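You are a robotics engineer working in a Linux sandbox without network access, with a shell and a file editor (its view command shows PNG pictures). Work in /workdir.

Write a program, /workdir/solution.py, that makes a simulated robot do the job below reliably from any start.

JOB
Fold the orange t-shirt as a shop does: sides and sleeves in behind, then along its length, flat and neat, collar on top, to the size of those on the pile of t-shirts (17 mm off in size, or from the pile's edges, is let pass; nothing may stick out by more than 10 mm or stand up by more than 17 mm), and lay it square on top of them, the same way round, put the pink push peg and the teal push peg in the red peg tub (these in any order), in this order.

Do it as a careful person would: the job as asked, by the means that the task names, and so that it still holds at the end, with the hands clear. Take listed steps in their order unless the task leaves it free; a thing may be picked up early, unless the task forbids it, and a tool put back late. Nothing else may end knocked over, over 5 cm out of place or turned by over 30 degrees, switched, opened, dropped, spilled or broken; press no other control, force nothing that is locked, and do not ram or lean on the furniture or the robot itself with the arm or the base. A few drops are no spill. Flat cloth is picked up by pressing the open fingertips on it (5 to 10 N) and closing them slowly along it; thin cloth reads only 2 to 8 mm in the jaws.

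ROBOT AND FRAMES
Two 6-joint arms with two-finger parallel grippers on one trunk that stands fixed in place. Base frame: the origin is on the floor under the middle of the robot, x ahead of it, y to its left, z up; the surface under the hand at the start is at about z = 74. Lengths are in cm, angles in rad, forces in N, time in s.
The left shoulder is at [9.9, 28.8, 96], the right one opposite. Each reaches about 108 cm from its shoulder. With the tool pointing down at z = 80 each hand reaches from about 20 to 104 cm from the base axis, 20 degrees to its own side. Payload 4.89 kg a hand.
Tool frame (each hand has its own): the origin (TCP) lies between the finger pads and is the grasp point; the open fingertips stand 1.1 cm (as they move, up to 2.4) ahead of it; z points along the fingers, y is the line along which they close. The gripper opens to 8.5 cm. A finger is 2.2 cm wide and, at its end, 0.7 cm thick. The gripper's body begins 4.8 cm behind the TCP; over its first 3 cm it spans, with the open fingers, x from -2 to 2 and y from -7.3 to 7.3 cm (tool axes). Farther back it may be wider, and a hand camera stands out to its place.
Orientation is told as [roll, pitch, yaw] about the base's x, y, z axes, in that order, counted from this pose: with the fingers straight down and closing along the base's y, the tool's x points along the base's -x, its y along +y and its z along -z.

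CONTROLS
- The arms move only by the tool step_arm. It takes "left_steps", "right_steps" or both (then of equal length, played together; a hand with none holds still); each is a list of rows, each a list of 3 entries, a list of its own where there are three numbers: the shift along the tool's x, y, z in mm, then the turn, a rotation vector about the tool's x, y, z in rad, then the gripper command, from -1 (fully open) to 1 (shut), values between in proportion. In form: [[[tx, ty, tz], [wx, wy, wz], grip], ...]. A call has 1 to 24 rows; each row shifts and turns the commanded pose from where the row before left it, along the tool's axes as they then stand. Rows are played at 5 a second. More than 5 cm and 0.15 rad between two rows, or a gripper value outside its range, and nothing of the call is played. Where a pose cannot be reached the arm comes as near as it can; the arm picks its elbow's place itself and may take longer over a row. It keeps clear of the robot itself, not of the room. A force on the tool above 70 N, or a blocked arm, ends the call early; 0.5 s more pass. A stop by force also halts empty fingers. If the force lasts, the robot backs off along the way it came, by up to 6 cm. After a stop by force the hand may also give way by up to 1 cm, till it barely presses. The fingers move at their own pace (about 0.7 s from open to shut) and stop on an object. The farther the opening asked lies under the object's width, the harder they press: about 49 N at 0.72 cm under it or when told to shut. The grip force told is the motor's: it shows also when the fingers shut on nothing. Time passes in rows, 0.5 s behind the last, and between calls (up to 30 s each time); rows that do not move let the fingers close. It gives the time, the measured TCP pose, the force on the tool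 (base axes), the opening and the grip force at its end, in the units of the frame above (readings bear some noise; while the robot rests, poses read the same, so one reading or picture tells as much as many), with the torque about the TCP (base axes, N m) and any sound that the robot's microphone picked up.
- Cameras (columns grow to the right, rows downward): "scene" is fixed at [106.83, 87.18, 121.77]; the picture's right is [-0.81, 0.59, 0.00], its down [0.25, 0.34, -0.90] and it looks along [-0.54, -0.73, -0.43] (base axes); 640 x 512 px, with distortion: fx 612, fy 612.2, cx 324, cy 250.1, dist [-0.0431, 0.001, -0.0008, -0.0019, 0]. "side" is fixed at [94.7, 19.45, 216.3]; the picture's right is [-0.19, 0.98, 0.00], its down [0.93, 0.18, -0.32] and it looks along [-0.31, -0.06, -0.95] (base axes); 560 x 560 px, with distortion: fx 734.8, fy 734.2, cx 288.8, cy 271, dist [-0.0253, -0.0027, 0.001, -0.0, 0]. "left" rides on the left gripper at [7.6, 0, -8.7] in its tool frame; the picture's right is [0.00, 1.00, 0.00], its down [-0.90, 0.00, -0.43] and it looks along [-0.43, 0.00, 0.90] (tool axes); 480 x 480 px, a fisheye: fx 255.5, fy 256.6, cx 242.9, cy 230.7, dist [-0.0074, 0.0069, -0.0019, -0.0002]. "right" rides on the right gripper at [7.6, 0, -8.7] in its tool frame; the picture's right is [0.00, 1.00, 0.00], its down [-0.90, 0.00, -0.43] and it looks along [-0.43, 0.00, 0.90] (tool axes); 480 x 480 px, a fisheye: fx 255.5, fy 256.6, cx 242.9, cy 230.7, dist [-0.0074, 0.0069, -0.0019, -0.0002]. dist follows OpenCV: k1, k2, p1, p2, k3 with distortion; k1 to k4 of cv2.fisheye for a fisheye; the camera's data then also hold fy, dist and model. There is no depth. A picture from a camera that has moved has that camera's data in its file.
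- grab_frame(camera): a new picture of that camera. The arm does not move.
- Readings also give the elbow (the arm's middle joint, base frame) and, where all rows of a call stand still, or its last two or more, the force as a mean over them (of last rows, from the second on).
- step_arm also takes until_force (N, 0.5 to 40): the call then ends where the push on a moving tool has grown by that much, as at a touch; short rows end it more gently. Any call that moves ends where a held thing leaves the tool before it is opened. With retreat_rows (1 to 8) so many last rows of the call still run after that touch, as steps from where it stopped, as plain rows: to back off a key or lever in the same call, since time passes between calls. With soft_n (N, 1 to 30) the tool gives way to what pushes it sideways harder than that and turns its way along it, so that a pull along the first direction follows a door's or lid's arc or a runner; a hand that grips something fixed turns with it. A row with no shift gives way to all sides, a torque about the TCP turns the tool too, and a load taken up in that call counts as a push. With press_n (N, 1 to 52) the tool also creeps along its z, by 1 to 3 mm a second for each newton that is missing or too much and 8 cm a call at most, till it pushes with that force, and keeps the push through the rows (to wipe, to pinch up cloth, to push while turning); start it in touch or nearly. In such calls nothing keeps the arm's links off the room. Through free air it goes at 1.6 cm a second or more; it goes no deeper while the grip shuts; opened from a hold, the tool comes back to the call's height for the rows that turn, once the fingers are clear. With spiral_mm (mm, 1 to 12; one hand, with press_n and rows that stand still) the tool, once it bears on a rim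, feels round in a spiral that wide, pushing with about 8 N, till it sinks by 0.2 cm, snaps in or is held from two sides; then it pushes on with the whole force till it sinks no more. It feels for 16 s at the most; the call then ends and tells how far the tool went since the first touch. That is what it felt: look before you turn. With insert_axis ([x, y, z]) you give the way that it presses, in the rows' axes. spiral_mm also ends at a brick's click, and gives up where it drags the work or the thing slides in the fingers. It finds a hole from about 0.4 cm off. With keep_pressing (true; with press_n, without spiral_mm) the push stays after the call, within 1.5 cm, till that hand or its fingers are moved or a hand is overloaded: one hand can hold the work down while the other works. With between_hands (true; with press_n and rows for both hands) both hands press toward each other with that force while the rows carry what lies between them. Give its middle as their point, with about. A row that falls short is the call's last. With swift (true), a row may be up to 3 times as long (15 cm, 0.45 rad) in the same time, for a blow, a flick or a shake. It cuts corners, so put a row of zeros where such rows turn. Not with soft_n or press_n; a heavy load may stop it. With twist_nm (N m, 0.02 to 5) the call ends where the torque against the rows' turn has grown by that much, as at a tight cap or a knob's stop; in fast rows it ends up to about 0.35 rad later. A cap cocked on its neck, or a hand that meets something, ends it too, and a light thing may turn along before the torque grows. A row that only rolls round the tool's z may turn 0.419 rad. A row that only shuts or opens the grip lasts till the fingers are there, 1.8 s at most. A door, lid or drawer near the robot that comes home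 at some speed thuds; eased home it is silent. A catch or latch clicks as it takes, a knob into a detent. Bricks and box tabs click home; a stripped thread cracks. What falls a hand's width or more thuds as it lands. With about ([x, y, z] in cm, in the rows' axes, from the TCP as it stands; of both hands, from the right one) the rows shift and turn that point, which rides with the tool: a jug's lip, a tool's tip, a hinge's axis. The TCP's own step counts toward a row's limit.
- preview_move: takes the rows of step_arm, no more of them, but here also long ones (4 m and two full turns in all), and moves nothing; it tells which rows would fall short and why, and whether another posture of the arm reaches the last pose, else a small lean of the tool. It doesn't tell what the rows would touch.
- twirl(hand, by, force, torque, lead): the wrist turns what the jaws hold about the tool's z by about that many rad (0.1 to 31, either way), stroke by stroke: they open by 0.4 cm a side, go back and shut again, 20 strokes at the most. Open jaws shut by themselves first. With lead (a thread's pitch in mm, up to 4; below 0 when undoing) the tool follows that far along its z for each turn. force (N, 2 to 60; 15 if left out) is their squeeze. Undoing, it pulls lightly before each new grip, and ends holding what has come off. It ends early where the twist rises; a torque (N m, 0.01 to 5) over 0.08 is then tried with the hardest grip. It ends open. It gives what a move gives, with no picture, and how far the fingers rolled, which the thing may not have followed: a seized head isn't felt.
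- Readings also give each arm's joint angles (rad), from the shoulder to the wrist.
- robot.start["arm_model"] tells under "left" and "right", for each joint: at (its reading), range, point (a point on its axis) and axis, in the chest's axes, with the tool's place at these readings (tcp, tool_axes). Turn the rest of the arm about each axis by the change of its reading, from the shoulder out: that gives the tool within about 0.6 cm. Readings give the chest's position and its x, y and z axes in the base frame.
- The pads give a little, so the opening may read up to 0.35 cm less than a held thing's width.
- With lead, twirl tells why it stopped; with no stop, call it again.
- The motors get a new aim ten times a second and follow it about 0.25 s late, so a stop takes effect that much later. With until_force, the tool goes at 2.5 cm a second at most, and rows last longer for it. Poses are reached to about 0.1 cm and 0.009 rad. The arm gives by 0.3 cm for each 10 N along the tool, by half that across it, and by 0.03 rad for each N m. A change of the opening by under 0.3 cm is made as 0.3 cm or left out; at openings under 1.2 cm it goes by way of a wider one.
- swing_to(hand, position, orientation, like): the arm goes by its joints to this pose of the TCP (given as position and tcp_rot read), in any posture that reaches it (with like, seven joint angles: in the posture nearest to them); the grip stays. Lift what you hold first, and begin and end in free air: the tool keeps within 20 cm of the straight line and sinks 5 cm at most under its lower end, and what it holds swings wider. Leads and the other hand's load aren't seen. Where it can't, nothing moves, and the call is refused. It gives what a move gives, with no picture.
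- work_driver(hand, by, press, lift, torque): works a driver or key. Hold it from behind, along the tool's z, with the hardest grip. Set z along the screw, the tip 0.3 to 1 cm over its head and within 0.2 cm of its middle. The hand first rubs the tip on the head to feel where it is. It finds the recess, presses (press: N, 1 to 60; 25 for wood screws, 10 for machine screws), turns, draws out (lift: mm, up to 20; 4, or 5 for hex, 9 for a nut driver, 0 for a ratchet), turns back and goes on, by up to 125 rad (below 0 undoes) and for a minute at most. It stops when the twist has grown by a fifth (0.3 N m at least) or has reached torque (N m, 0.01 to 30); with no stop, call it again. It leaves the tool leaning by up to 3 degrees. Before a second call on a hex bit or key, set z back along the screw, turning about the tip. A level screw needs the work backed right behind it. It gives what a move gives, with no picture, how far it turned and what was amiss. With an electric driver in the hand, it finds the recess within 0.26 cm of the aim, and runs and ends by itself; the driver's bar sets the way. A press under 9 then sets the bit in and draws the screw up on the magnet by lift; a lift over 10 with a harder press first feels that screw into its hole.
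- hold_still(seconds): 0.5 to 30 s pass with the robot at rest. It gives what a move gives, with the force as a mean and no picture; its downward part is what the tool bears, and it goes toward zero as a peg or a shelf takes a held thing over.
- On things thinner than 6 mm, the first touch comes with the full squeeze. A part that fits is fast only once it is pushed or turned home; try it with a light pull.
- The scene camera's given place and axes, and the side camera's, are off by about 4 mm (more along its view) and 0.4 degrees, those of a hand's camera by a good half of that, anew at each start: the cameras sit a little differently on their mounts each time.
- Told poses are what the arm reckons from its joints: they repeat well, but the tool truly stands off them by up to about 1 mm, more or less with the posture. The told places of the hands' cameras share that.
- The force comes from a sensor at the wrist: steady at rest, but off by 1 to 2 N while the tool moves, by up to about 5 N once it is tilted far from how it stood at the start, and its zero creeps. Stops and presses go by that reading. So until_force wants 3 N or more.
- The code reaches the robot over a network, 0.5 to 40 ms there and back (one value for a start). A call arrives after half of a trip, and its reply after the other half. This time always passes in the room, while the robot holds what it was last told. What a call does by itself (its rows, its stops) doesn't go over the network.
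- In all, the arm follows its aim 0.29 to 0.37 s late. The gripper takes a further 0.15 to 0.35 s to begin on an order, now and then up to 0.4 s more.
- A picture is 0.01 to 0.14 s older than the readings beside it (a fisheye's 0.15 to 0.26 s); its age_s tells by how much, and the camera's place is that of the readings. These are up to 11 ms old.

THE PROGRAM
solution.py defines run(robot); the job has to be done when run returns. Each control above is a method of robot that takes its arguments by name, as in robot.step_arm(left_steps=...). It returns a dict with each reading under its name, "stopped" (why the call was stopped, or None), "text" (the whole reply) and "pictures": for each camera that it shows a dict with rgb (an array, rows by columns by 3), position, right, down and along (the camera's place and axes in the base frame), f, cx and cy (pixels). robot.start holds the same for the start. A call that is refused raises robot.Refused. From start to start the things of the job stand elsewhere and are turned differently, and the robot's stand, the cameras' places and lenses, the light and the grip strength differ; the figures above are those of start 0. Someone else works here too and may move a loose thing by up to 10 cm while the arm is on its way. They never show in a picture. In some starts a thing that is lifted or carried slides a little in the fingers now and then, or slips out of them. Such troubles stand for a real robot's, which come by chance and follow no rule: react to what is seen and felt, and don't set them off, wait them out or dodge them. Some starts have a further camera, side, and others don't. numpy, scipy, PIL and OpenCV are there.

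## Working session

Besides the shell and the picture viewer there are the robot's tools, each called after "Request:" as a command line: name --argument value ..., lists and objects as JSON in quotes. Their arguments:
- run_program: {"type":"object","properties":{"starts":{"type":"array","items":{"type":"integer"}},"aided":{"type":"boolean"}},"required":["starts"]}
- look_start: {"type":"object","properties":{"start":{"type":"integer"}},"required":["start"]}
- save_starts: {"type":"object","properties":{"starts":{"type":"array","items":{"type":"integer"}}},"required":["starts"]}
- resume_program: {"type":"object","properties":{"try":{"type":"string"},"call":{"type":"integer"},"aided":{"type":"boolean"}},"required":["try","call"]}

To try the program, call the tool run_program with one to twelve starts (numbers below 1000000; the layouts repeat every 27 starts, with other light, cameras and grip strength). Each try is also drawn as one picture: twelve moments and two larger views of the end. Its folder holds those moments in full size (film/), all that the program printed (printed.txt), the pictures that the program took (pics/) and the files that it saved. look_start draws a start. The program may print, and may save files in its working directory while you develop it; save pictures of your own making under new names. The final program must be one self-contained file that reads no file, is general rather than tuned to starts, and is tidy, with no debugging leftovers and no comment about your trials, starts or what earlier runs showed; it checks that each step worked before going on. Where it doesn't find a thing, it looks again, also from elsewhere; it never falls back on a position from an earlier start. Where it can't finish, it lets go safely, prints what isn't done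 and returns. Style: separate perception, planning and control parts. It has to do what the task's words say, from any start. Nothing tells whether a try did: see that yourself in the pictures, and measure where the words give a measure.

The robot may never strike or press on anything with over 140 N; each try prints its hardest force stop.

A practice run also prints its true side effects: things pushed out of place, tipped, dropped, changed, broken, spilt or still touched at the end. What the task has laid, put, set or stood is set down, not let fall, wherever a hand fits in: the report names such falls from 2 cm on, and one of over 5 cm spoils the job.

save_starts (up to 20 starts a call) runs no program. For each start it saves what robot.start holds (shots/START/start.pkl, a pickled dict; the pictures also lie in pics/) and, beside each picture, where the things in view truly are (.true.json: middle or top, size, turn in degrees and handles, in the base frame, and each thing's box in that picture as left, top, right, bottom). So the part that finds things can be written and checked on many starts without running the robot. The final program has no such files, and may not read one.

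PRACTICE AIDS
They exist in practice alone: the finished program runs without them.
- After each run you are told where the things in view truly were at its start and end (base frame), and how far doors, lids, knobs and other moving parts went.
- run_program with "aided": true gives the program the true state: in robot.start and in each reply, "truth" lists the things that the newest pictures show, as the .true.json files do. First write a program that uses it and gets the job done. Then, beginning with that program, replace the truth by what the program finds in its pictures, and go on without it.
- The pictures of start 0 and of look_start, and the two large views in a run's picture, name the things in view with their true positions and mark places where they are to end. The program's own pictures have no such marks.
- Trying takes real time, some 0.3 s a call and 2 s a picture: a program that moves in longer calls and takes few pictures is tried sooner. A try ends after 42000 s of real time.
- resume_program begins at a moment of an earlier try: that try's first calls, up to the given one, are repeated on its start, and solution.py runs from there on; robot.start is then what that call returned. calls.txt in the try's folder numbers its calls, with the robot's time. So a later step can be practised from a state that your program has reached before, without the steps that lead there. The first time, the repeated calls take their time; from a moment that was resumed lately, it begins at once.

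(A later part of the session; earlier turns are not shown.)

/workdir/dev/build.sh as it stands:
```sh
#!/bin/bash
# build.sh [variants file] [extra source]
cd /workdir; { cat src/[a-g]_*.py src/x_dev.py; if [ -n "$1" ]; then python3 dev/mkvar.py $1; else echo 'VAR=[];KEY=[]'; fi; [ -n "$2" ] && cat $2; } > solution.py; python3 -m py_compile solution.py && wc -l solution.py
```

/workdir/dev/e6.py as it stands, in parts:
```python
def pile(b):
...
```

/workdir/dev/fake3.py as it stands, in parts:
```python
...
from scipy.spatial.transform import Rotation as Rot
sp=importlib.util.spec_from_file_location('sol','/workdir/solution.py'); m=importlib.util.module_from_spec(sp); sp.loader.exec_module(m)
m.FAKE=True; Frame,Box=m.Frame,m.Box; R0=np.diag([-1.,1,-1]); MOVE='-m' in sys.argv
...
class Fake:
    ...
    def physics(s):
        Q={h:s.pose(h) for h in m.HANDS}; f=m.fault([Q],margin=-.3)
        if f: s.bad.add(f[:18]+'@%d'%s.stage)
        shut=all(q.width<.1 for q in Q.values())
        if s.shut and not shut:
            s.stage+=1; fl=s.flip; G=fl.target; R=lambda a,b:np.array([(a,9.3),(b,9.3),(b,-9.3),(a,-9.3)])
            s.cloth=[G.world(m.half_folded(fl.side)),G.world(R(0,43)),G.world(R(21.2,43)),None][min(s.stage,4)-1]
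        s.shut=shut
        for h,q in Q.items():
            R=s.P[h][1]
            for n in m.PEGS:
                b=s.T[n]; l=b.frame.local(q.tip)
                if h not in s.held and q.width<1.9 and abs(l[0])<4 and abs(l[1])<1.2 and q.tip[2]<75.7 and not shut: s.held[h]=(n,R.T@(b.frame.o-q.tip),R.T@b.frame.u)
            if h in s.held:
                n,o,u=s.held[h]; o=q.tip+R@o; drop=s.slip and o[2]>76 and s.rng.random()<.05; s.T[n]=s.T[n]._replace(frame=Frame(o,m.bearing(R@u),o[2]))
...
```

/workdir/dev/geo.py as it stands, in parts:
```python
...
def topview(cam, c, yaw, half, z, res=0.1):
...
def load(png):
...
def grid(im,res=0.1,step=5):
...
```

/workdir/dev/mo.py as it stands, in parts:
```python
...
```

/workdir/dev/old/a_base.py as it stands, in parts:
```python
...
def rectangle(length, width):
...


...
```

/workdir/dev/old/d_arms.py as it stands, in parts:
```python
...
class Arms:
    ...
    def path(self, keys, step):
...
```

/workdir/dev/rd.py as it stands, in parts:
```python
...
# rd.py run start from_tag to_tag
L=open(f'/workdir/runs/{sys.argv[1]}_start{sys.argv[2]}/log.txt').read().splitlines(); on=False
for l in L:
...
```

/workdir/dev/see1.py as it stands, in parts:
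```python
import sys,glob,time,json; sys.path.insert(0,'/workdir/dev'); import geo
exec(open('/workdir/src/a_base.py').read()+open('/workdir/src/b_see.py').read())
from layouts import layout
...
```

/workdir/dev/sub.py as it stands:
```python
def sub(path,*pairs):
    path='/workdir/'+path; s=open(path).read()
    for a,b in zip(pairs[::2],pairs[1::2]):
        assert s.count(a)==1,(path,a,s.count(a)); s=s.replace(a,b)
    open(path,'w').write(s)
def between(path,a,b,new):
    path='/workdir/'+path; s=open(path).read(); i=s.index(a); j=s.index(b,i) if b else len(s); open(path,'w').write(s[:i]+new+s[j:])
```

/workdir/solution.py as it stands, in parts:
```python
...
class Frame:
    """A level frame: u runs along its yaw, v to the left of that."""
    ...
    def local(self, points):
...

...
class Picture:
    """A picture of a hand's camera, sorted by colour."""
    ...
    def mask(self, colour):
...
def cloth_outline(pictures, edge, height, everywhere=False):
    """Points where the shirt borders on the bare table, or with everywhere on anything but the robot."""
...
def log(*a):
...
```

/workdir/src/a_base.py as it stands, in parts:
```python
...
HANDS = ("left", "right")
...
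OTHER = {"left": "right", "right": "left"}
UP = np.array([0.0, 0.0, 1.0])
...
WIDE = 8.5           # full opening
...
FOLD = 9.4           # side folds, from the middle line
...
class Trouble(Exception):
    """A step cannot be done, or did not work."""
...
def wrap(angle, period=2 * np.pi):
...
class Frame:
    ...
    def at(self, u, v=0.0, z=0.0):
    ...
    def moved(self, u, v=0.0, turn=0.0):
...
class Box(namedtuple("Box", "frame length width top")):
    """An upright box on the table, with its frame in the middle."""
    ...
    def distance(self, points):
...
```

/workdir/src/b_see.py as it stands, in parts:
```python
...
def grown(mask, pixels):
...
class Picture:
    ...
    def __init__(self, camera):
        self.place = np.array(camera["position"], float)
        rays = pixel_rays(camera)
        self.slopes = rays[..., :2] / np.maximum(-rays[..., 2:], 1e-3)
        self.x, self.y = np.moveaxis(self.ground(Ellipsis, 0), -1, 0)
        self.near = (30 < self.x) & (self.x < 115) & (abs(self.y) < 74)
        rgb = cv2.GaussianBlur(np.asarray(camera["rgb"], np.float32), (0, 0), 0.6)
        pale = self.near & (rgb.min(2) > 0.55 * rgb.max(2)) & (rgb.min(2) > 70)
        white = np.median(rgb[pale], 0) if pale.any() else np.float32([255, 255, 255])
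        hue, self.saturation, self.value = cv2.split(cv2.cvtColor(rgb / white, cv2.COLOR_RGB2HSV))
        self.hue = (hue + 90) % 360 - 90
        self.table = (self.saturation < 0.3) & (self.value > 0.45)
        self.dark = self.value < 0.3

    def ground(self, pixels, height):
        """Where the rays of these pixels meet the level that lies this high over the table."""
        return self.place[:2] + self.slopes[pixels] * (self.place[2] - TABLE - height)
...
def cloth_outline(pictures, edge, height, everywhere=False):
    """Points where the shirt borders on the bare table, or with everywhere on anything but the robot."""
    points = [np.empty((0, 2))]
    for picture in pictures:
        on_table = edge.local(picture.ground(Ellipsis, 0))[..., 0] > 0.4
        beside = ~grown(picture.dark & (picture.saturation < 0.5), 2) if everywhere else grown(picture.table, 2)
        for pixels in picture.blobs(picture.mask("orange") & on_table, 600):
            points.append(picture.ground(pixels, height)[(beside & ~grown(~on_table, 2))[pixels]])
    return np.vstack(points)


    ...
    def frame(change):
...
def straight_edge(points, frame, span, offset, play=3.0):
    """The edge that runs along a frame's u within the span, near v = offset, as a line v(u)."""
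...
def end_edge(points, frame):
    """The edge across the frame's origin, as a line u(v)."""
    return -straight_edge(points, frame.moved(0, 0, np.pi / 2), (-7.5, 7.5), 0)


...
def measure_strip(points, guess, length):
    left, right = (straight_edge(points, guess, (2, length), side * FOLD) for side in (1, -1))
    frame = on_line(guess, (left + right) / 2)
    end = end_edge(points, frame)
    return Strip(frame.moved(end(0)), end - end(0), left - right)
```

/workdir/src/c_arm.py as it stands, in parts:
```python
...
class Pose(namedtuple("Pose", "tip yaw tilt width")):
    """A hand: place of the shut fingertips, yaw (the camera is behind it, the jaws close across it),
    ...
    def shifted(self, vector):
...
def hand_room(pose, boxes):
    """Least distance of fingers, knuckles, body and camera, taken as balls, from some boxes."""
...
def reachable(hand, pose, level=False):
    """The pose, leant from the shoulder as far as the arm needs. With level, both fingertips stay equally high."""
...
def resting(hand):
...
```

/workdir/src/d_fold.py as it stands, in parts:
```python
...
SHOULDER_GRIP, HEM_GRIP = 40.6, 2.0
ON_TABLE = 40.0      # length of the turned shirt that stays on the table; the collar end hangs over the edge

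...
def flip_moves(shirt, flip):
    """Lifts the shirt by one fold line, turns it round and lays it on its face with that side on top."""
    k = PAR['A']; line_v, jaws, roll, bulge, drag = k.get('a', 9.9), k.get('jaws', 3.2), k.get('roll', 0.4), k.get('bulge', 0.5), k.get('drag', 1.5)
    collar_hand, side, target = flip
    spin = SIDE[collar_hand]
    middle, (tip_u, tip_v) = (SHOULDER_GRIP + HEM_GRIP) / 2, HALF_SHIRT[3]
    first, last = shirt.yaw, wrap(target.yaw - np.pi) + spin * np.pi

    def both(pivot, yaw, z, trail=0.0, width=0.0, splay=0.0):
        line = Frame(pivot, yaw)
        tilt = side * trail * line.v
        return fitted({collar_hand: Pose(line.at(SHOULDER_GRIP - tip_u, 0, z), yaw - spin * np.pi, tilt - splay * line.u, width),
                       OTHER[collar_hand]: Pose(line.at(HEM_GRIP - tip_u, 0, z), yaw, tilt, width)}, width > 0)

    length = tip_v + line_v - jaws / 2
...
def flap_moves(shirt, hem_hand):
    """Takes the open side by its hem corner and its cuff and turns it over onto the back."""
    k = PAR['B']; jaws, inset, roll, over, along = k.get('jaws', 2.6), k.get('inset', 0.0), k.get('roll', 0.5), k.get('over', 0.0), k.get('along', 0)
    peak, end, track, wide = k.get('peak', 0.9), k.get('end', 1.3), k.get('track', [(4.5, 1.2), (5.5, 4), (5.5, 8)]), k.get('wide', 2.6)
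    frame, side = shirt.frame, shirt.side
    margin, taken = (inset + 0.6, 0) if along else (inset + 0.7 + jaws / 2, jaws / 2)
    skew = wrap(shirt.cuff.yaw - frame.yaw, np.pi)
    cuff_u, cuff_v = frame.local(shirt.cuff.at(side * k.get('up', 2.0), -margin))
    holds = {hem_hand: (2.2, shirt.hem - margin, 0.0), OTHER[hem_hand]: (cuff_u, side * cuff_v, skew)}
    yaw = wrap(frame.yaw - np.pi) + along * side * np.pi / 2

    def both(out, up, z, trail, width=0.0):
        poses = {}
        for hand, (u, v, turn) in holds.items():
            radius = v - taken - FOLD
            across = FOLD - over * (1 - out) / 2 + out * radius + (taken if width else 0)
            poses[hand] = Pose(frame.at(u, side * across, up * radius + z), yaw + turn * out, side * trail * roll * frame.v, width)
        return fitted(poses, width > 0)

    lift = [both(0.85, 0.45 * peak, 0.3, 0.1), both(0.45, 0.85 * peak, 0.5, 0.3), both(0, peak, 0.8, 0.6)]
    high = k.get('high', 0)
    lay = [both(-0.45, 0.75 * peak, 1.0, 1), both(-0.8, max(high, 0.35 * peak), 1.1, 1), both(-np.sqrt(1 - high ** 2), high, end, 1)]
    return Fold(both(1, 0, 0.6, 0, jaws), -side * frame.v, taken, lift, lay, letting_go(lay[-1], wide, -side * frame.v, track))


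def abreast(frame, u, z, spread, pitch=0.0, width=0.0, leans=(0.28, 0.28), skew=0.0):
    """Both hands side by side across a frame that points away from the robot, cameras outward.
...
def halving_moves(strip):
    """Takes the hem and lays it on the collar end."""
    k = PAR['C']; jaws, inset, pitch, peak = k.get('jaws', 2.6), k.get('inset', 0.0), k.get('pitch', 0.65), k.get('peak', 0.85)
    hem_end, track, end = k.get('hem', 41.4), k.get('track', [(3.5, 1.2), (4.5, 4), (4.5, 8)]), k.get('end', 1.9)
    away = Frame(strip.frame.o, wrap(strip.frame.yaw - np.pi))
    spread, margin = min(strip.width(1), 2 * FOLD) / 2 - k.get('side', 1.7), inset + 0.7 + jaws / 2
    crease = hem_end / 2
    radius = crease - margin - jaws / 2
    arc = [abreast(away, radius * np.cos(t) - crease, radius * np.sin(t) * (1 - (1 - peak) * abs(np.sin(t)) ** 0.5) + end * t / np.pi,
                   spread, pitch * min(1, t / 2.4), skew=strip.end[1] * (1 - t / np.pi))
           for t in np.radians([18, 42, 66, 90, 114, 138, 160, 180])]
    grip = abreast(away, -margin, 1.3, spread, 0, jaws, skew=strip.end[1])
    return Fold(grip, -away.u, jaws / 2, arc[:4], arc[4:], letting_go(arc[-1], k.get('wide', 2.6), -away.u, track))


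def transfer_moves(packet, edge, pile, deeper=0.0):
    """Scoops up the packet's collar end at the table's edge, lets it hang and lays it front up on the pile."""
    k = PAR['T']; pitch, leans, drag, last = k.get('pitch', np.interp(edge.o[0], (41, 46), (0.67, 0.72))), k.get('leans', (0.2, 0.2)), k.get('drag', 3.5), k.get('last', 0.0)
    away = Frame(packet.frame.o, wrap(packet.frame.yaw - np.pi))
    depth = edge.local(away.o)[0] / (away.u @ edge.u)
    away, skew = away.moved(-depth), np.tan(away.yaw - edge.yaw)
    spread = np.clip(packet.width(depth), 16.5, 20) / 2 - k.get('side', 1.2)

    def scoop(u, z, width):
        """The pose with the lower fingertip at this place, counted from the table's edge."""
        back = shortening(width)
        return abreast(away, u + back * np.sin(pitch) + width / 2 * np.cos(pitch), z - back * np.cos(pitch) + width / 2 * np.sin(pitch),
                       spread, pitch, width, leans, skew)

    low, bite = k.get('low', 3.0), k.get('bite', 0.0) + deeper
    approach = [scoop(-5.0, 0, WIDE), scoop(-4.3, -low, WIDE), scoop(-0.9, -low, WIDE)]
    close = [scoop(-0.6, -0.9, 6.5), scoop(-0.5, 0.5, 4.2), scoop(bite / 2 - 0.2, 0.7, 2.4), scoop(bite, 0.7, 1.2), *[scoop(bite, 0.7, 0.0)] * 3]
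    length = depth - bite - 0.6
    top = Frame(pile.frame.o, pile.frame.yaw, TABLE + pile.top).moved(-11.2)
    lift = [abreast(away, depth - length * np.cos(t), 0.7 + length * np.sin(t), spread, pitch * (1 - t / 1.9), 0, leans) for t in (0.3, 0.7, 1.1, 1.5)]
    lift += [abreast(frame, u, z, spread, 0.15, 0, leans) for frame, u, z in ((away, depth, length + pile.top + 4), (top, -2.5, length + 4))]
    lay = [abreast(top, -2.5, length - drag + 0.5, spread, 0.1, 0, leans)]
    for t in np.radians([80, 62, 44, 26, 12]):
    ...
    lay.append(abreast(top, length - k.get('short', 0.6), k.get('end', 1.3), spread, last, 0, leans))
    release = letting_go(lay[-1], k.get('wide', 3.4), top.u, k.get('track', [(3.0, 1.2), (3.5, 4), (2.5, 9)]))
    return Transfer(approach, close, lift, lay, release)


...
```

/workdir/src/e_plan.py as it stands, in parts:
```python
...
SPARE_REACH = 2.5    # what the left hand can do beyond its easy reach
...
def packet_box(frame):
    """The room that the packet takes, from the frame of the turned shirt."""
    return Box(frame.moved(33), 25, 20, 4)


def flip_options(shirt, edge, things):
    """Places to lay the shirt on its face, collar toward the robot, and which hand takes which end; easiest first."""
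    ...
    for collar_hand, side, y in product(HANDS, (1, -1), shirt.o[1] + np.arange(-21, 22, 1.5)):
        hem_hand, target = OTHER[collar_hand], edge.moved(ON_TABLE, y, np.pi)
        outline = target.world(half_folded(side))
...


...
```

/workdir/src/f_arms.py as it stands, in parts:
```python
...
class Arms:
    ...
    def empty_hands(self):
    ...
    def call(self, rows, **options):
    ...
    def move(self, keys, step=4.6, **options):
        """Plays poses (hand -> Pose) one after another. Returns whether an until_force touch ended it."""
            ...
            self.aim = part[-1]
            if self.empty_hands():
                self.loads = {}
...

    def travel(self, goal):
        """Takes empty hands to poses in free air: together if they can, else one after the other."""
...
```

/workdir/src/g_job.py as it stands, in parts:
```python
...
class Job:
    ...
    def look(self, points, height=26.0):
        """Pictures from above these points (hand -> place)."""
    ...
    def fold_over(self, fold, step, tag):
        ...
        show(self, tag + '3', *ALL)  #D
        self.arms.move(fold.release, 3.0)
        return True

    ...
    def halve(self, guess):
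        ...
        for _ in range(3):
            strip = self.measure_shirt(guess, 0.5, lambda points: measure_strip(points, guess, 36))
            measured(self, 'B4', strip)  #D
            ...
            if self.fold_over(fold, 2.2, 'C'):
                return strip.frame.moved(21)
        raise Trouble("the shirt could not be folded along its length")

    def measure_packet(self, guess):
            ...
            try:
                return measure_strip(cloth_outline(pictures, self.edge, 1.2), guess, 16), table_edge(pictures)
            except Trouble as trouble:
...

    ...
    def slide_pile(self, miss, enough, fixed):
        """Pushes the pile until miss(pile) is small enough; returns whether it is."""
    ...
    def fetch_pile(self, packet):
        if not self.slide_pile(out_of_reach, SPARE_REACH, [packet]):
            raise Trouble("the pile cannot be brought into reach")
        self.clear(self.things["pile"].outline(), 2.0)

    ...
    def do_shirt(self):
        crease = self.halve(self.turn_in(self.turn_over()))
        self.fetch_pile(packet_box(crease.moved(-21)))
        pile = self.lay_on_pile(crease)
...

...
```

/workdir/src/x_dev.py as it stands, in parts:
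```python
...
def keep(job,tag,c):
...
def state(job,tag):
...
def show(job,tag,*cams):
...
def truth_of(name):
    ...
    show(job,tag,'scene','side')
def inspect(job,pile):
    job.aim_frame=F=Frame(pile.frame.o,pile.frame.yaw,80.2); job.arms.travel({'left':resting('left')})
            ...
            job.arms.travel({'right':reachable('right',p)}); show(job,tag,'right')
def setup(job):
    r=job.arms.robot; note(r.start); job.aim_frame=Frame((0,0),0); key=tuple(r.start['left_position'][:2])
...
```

```bash
cd /workdir; python3 - <<'E'
import sys,json,glob,numpy as np,cv2
sys.path.insert(0,'dev'); from geo import *
ims=[]
for s,n in ((32,'089_right'),(32,'x'),(5,'089_right'),(5,'x')):
    d=f'runs/016_start{s}/'
    cam=load(d+'pics/'+n+'.png') if n!='x' else load(d+'x_T4_right.png')
    res=30/780*2
    t=grid(topview(cam,(65.6,-40.3),np.radians(30),15,80.0 if n!='x' else 81.7,30/520),30/520)[:520,:520]
    k=520/30
    cv2.rectangle(t,(int(260-9.45*k),int(260-11.45*k)),(int(260+9.45*k),int(260+11.45*k)),(0,255,0),1)
    ims.append(t)
cv2.imwrite('view/a.jpg',np.hstack(ims[:2]+ims[3:])[...,::-1],[1,90])
E
```

```text
(no output)
```

View /workdir/view/a.jpg

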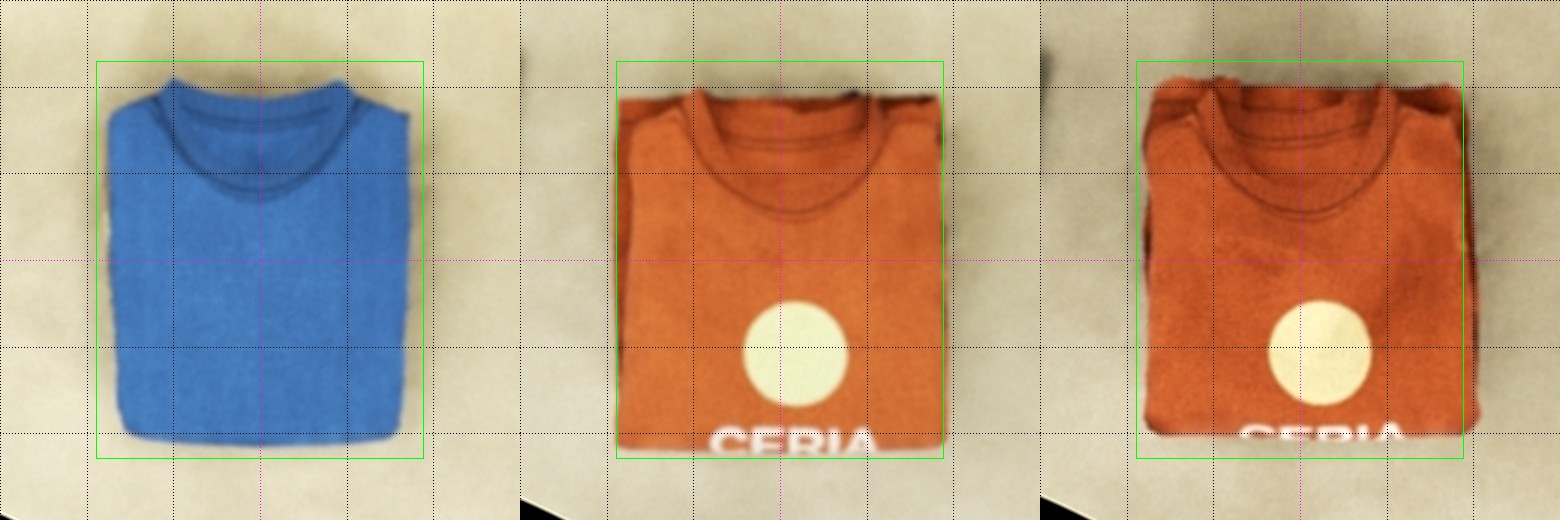

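```bash
cd /workdir; python3 dev/mo.py 016 6 T0_left:120,80,360,320+T0_right:120,80,360,320+T1_left:120,80,360,320+T1_right:120,80,360,320+T2_left+T3_right:90,60,390,360 32 1 2 20
```

```text
(no output)
```

View /workdir/view/a.jpg

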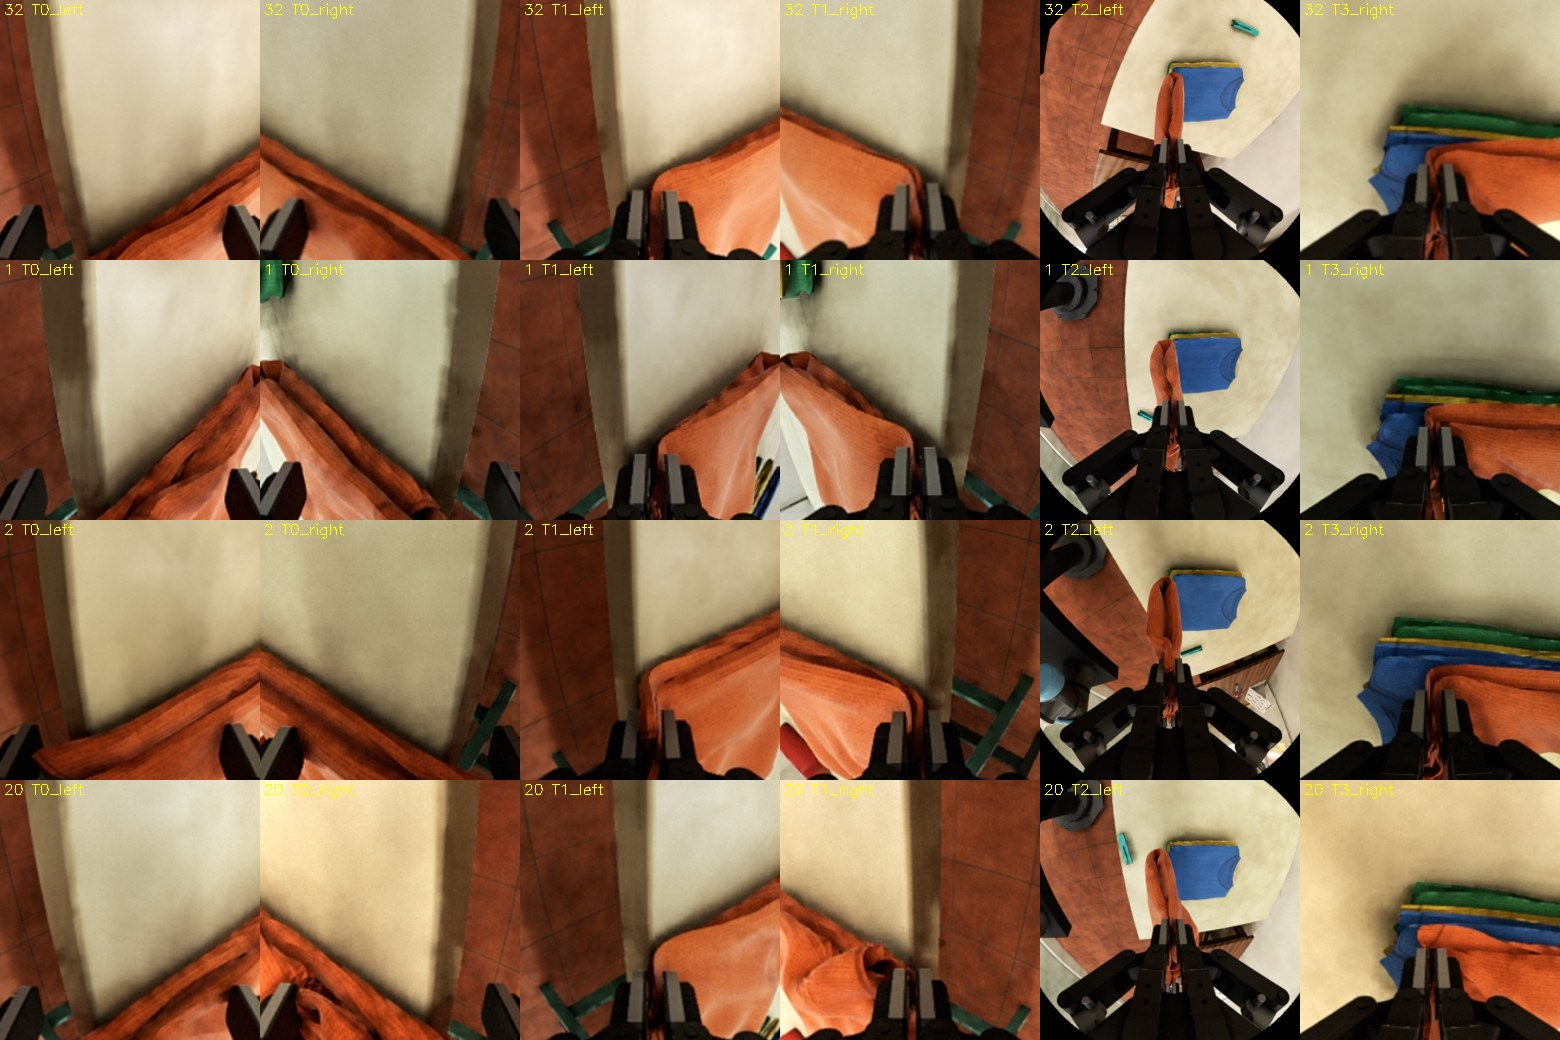

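```bash
cd /workdir; cat > dev/off.py <<'E'
import sys,json,glob,numpy as np,cv2,importlib.util
sp=importlib.util.spec_from_file_location('sol','/workdir/solution.py'); m=importlib.util.module_from_spec(sp); sp.loader.exec_module(m)
def cam(p):
    c=json.load(open(p[:-4]+'.json')); c['rgb']=cv2.imread(p)[...,::-1]; return c
def pic(p): return m.Picture(cam(p))
def plan(d):
    import re
    l=[l for l in open(d+'/log.txt') if l.startswith('plan')][-1]; n=[float(x) for x in re.findall(r'-?\d+\.?\d*',l)]
    edge=m.Frame((n[4],0),n[5]); return edge,m.Frame(n[1:3],n[5]+np.pi),int(n[0])
def plot(pts,F,u0=20,half=26,S=390,txt=''):
    im=np.full((S,S,3),255,'u1'); k=S/half/2
    for g in range(-50,60,5): cv2.line(im,(0,int(S/2-(g-u0)*k)),(S,int(S/2-(g-u0)*k)),(225,)*3); cv2.line(im,(int(S/2-g*k),0),(int(S/2-g*k),S),(225,)*3)
    for P,col in zip(pts,((0,0,255),(255,0,0),(0,150,0),(0,0,0))):
        for u,v in F.local(P): cv2.circle(im,(int(S/2-v*k),int(S/2-(u-u0)*k)),0,col)
    cv2.putText(im,txt,(3,14),0,.5,(0,0,0),1); return im
E
python3 - <<'E'
import sys; sys.path.insert(0,'dev')
from off import *
rows=[]
for s,sl,h in ((7,slice(-4,-2),.5),(24,None,1.2)):
    d=f'runs/016_start{s}'; P=sorted(glob.glob(d+'/pics/*.png')); edge,F,side=plan(d)
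    if s==24:
        P=[p for p in P if 'left' in p or 'right' in p]; print([p[-14:] for p in P[-12:]]); Q=P[-6:-4]
    else: Q=P[sl]
    pts=[m.cloth_outline([pic(p)],edge,h) for p in Q]
    rows.append(np.hstack([plot(pts,F)]+[cv2.resize(cv2.imread(p),(390,390)) for p in Q]+[cv2.resize(np.dstack([pic(Q[0]).mask('orange'),pic(Q[0]).table,pic(Q[0]).dark]).astype('u1')*255,(390,390))]))
cv2.imwrite('view/a.jpg',np.vstack(rows))
E
```

```text
['/100_right.png', '/105_right.png', '/107_right.png', '/110_right.png', '/112_right.png', 's/116_left.png', 's/118_left.png', '/122_right.png', '/125_right.png', '/132_right.png', '/134_right.png', '/139_right.png']
```

View /workdir/view/a.jpg

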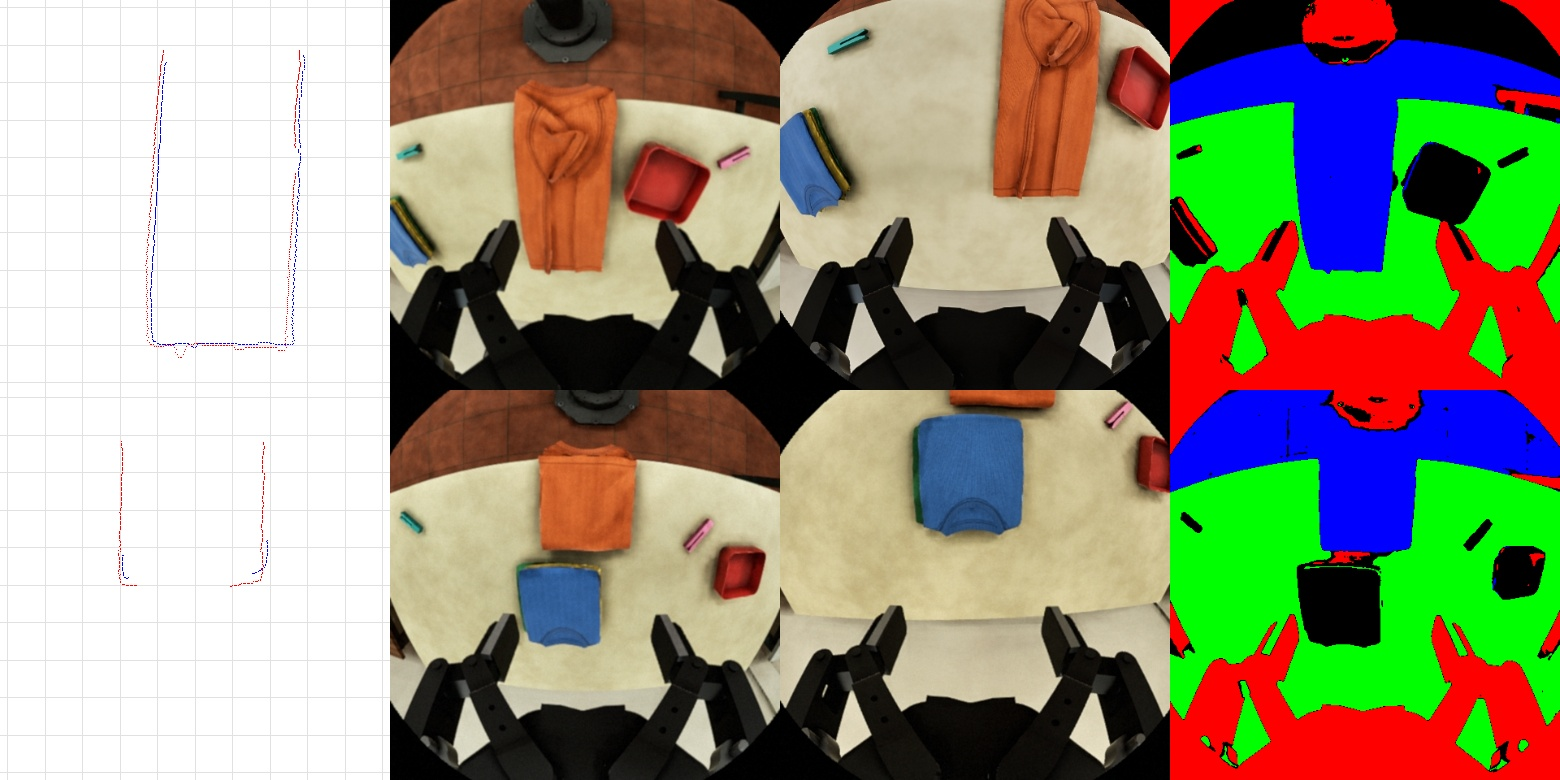

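```bash
cd /workdir; PYTHONPATH=dev python3 - <<'E'
from sub import *
sub('src/b_see.py',"""        self.dark = self.value < 0.3
""","""        self.dark = self.value < 0.3
        patches = cv2.connectedComponents((self.dark & (self.saturation < 0.6) | (self.value < 0.1)).astype(np.uint8))[1]
        self.gripper = grown(np.isin(patches, patches[-30, 200:280]) & (patches > 0), 6)
""",
'''    """Points where the shirt borders on the bare table, or with everywhere on anything but the robot."""''','''    """Points where the shirt borders on the bare table, or with everywhere on anything but the gripper."""''',
"beside = ~grown(picture.dark & (picture.saturation < 0.5), 2) if everywhere","beside = ~picture.gripper if everywhere",
"(-7.5, 7.5), 0)","(-7, 7), 0, 4.5)",
"straight_edge(points, guess, (2, length), side * FOLD) for side","straight_edge(points, guess, (3, length), side * FOLD, 6) for side")
sub('src/d_fold.py',"ON_TABLE = 40.0 ","ON_TABLE = 38.0 ",
"""    first, last = shirt.yaw,""","""    shirt = shirt.moved(middle, side * line_v, side * k.get('taper', 0.025)).moved(-middle, -side * line_v)
    first, last = shirt.yaw,""",
"k.get('jaws', 2.6), k.get('inset', 0.0), k.get('roll', 0.5)","k.get('jaws', 2.8), k.get('inset', -0.7), k.get('roll', 0.5)",
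"k.get('up', 2.0)","k.get('up', 2.5)",
"holds = {hem_hand: (2.2, shirt.hem - margin, 0.0), OTHER[hem_hand]: (cuff_u, side * cuff_v, skew)}",
"holds = {hem_hand: (2.2, shirt.hem - margin, 0.0, k.get('f0', 8.2)), OTHER[hem_hand]: (cuff_u, side * cuff_v, skew, k.get('f1', 9.8))}",
"for hand, (u, v, turn) in holds.items():","for hand, (u, v, turn, fold) in holds.items():",
"radius = v - taken - FOLD","radius = v - taken - fold","across = FOLD - over","across = fold - over",
"k.get('jaws', 2.6), k.get('inset', 0.0), k.get('pitch', 0.65)","k.get('jaws', 2.8), k.get('inset', -0.8), k.get('pitch', 0.65)",
"k.get('hem', 41.4)","k.get('hem', 38.6)","k.get('side', 1.7)","k.get('side', 2.0)",
"k.get('low', 3.0), k.get('bite', 0.0) + deeper","k.get('low', 3.8), k.get('bite', 0.9) + deeper",
"approach = [scoop(-5.0, 0, WIDE), scoop(-4.3, -low, WIDE),","approach = [scoop(-7.0, 0, WIDE), scoop(-6.0, -low, WIDE),",
"length = depth - bite - 0.6","length = depth - 1.75",
"[(3.0, 1.2), (3.5, 4), (2.5, 9)]","[(4.0, 1.4), (4.5, 4), (3.5, 9)]")
sub('src/e_plan.py',"return Box(frame.moved(33), 25, 20, 4)","return Box(frame.moved(30), 24, 20, 4)","edge.moved(ON_TABLE, y, np.pi)","edge.moved(PAR['A'].get('on', ON_TABLE), y, np.pi)")
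sub('src/f_arms.py',"            if self.empty_hands():","            if self.empty_hands() or (self.loads and \"held thing left\" in (stopped or \"\")):")
sub('src/g_job.py',"""        self.arms.move(fold.release, 3.0)
        return True""","""        if tag == 'B':  #D
            self.arms.move(fold.release[:4], 3.0); show(self, 'B5', 'left', 'right'); self.arms.move(fold.release[4:], 3.0); show(self, 'B6', *ALL); return True  #D
        self.arms.move(fold.release, 3.0)
        return True""",
"measure_strip(points, guess, 36))","measure_strip(points, guess, 35))","return strip.frame.moved(21)","return strip.frame.moved(19.5)","packet_box(crease.moved(-21))","packet_box(crease.moved(-19.5))",
"cloth_outline(pictures, self.edge, 1.2), guess, 16)","cloth_outline(pictures, self.edge, 1.2, True), guess, 15)")
between('src/x_dev.py','def inspect(','def setup','''def topview(job,pile,tag):
    F=job.aim_frame; job.arms.travel({'left':resting('left')}); P=job.look({'right':F.o},32); keep(job,tag,'right'); state(job,tag)
    try:
        pts=cloth_outline(P,job.edge,7.3,True); pts=pts[pile.distance(pts)<5]; m=measure_strip(pts,F.moved(-11.45),18); u=F.local(pts)[:,0]
        log('measured',tag,F.local(m.frame.o),'%.1f'%np.degrees(wrap(m.frame.yaw-F.yaw)),'w',m.width([0,10,20]),'skew %.2f'%m.end(7),'far',np.percentile(u,[85,95,100]),'pile',truth_of('pile'))
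    except Trouble as e: log('measure',e)
def inspect(job,pile):
    job.aim_frame=F=Frame(pile.frame.o,pile.frame.yaw,80.2); A=job.arms; X=PAR['X']; topview(job,pile,'T4'); show(job,'T4','scene')
    try:
        for tag,p in (('T5',Pose(F.at(0,14,-.5),F.yaw-np.pi/2,-.62*F.v,WIDE)),('T6',Pose(F.at(-16,0,-.5),F.yaw,.62*F.u,WIDE))):
            p=reachable('right',p)
            if hand_room(p,[pile._replace(top=9)])>0.5: A.travel({'right':p.shifted(12*UP)}); A.move([{'right':p}]); show(job,tag,'right')
        still=lambda n:{h:[[[0,0,0],[0,0,0],-1]]*n for h in HANDS}
        if X.get('pat'):
            A.travel(abreast(F,-5,8,6.5,0,WIDE,(.2,.2)))
            for u in (-5,5):
                A.move([abreast(F,u,4,6.5,0,WIDE,(.2,.2)),abreast(F,u,-.5,6.5,0,WIDE,(.2,.2))]); A.call(still(5),press_n=X['pat']); A.move([abreast(F,u,4,6.5,0,WIDE,(.2,.2))])
            topview(job,pile,'T7')
        if X.get('shift'):
            du,dv,t,z=X['shift']; A.travel(abreast(F,0,8,6.5,0,WIDE,(.2,.2))); A.move([abreast(F,0,z,6.5,0,WIDE,(.2,.2))]); G=F.moved(du,dv,t)
            A.move([abreast(G,0,z,6.5,0,WIDE,(.2,.2))],.5); A.move([abreast(G,0,5,6.5,0,WIDE,(.2,.2))]); topview(job,pile,'T8')
    except Trouble as e: log('TROUBLE dev',e)
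''')
E
cat > dev/v11.txt <<'E'
[(5,dict(X=dict(pat=6,shift=(1,-1.5,0,-.6)))),
(32,dict(A=dict(on=37.2),T=dict(low=4.5,pitch=.6),X=dict(shift=(-1.5,0,.06,-.3)))),
(59,dict(A=dict(on=39.2),C=dict(hem=39.8),T=dict(low=3.2,track=[(1,0),(5,0),(5.5,4),(4.5,9)]))),
(0,dict(B=dict(wide=3.6),T=dict(low=3.0),X=dict(pat=10))),
(20,dict(B=dict(inset=-.3),C=dict(inset=-.4),X=dict(shift=(1.5,0,-.06,-.9)))),
(13,dict(B=dict(inset=-1.6,jaws=3.2),T=dict(bite=1.5))),
(7,dict(B=dict(track=[(3,1.0),(3.5,4),(3.5,8)]),T=dict(last=-.2))),
(17,dict(T=dict(pitch=.9))),
(24,dict(B=dict(jaws=3.2),C=dict(jaws=3.2),T=dict(pitch=.9,low=3.2))),
(2,dict(B=dict(up=3.5),T=dict(end=1.9))),
(9,dict(B=dict(inset=-1.0,roll=0,jaws=2.6),T=dict(pitch=.8))),
(1,dict(A=dict(on=37.2),T=dict(pitch=.9,low=4.5)))]
E
dev/build.sh dev/v11.txt; sed -i 's/G.world(R(21.2,43))/G.world(R(19.5,43))/' dev/fake3.py; (python3 dev/fake3.py 5 32 59 0 20 13 > /tmp/f1.txt 2>&1 &) ; python3 dev/fake3.py 7 17 24 2 9 1 2>&1 | tail -20; sleep 8; cat /tmp/f1.txt; grep -h TROUBLE /tmp/fk/log.txt
```

```text
1377 solution.py
7 t189 calls 82 pics 33 stage 4 pile 0.7 pegs [[0.0, -1.9], [0.0, 1.9]] [] 7s
17 t222 calls 104 pics 42 stage 4 pile 1.7 pegs [[0.0, -1.9], [-0.0, 1.9]] [] 8s
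24 t211 calls 95 pics 39 stage 4 pile 1.0 pegs [[0.0, 1.9], [-0.0, -1.9]] [] 9s
2 t248 calls 114 pics 47 stage 4 pile 0.7 pegs [[0.0, -1.9], [0.0, 1.9]] [] 9s
9 t220 calls 101 pics 39 stage 4 pile 0.9 pegs [[0.1, -1.9], [-0.0, 1.9]] [] 9s
Stopped because the pile cannot be brought into reach. Not done: folding the shirt onto the pile; putting the pink peg in the tub; putting the teal peg in the tub.
1 t114 calls 49 pics 18 stage 3 pile 1.0 pegs [[2.8, -14.2], [78.4, 6.2]] [] 5s
5 t205 calls 88 pics 30 stage 4 pile 0.0 pegs [[-0.0, -1.9], [0.1, 1.9]] [] 6s
32 t184 calls 79 pics 29 stage 4 pile 0.0 pegs [[-0.0, -1.9], [0.1, 1.9]] [] 6s
59 t169 calls 73 pics 28 stage 4 pile 0.0 pegs [[0.0, -1.9], [0.1, 1.9]] [] 6s
0 t183 calls 83 pics 29 stage 4 pile 0.0 pegs [[0.0, -1.9], [0.0, 1.9]] [] 6s
20 t216 calls 99 pics 38 stage 4 pile 0.0 pegs [[-0.0, -1.9], [0.0, 1.9]] [] 7s
13 t229 calls 105 pics 42 stage 4 pile 0.5 pegs [[0.0, -1.9], [-0.0, 1.9]] [] 8s
TROUBLE the pile cannot be brought into reach
```

```bash
cd /workdir; python3 dev/fake3.py 1 >/dev/null; grep -E '^(located|plan|noticed|measured|TROUBLE)' /tmp/fk/log.txt | cut -c1-150; cat dev/plan1.py | head -40
```

```text
measured A4 [93.  -5.8] 179.9 hem 16.6 cuff [29.74 22.88] 26 None
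measured B4 [92.99 -5.79] 179.9 w [18.57 18.57 18.57 18.57] skew 0.04 None
noticed pink peg [51.79  6.83 74.  ]
located pile [ 83.44 -40.8 ] -7.9 None
located pile [ 82.32 -26.56] 2.4 None
TROUBLE the pile cannot be brought into reach
located pile [ 82.31 -26.57] 2.4 None
noticed pile [ 80.48 -40.69  74.  ]
located pile [ 80.48 -40.69] -6.7 None
located pile [ 82.91 -41.44] -8.6 None
import sys,glob,time,json,collections; sys.path.insert(0,'/workdir/dev')
import map as M; from layouts import layout; from reach1 import EDGE,pile_of
exec(''.join(open('/workdir/src/'+f+'.py').read() for f in ('a_base','b_see','c_arm','d_fold','e_plan')))
PAR=collections.defaultdict(dict); log=lambda *a:None
np.set_printoptions(precision=1,suppress=True)
def world(i):
    L=layout(i); c,y,_=pile_of(i)
    if i==14: c=[79.7,-42]
    T={'pile':Box(Frame(c,np.radians(y)),22.9,18.9,6.2)}
    for n,m in (('tub','red peg tub'),('pink peg','pink push peg'),('teal peg','teal push peg')):
        t=L.get(m) or {14:dict(centre=(80,45),yaw=-90),16:dict(centre=(80,45),yaw=-120)}[i]; k=KINDS[n]; T[n]=Box(Frame(t['centre'],wrap(np.radians(t['yaw']),np.pi)),k.length,k.width,k.top)
    c=np.array(L['orange t-shirt']['own_corners']); return Frame((c[0]+c[1])/2,bearing(c[0]-c[1])-np.pi/2),Frame((EDGE[i],0),0),T
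def back(pile,home,E,boxes):
    miss=lambda b:np.linalg.norm(b.frame.o-home.frame.o)+12*abs(b.frame.yaw-home.frame.yaw); out=[]
    while miss(pile)>3 and len(out)<4:
        p=plan_push(pile,miss,E,boxes)
        if not p: break
        pile=p.after; out.append((p.hand[0],np.round(np.linalg.norm(p.keys[2][p.hand].tilt),2).item(),round(float(miss(pile)),1)))
    return out
if __name__=='__main__':
  ims=[]
  for i in list(map(int,sys.argv[1:])) or range(27):
    F,E,T=world(i); WHY.clear(); t0=time.time()
    try: fl=plan_flip(F,E,T)
    except Trouble as x: print(i,collections.Counter(w[:36] for w in WHY).most_common(4)); continue
    ex={'plan':fl.target.world(half_folded(fl.side))}; P=plan_fetch(T['pile'],E,[T['tub'],packet_box(fl.target)]); pile=P[-1].after if P else T['pile']
    ex['plan2']=pile.outline()
    tr=transfer_moves(Strip(fl.target.moved(21.3),np.poly1d([0,0.]),np.poly1d([18.6])),E,pile); keys=[*tr.approach,*tr.close,*tr.lift,*tr.lay,*tr.release]
    path=interpolate(displaced(keys[0],10*UP),keys)
    print(i,len(WHY),fl.collar_hand,fl.side,'y %.0f'%fl.target.o[1],'pegs',[n[0] for n in PEGS if room(ex['plan'],[T[n]])<PEG_ROOM],[(p.hand[0],np.round(np.linalg.norm(p.keys[0][p.hand].tilt),2).item(),(p.keys[5][p.hand].tip-p.keys[2][p.hand].tip)[:2]) for p in P],'turn %.2f'%(pile.frame.yaw-T['pile'].frame.yaw),'back',back(pile,T['pile'],E,[T['tub']]),
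      'T',fault(path,[T['tub'],pile],.5),'tilt',tr.lay[-1]['left'].tilt[:2]*10,tr.release[3]['left'].tilt[:2]*10,'knuckle z %.1f'%min(posture(h,q[h]).links[3][1][2] for q in path for h in HANDS),'%.1fs'%(time.time()-t0))
    ims.append(M.draw(i,ex))
  M.sheet(ims)
```

```bash
cd /workdir; PYTHONPATH=dev python3 - <<'E'
from sub import *
sub('src/g_job.py',"""        if not self.slide_pile(out_of_reach, SPARE_REACH, [packet]):
            raise Trouble("the pile cannot be brought into reach")
""","""        self.slide_pile(out_of_reach, SPARE_REACH, [packet])
""")
E
dev/build.sh dev/v11.txt; python3 dev/fake3.py 1; grep -E '^(located|TROUBLE)' /tmp/fk/log.txt | head -4
```

```text
1376 solution.py
1 t220 calls 97 pics 41 stage 4 pile 0.9 pegs [[-0.0, -1.9], [0.0, 1.9]] [] 9s
located pile [ 83.44 -40.8 ] -7.9 None
located pile [ 82.32 -26.56] 2.4 None
located pile [ 82.31 -26.57] 2.4 None
located pile [ 82.29 -26.57] 2.4 None
```

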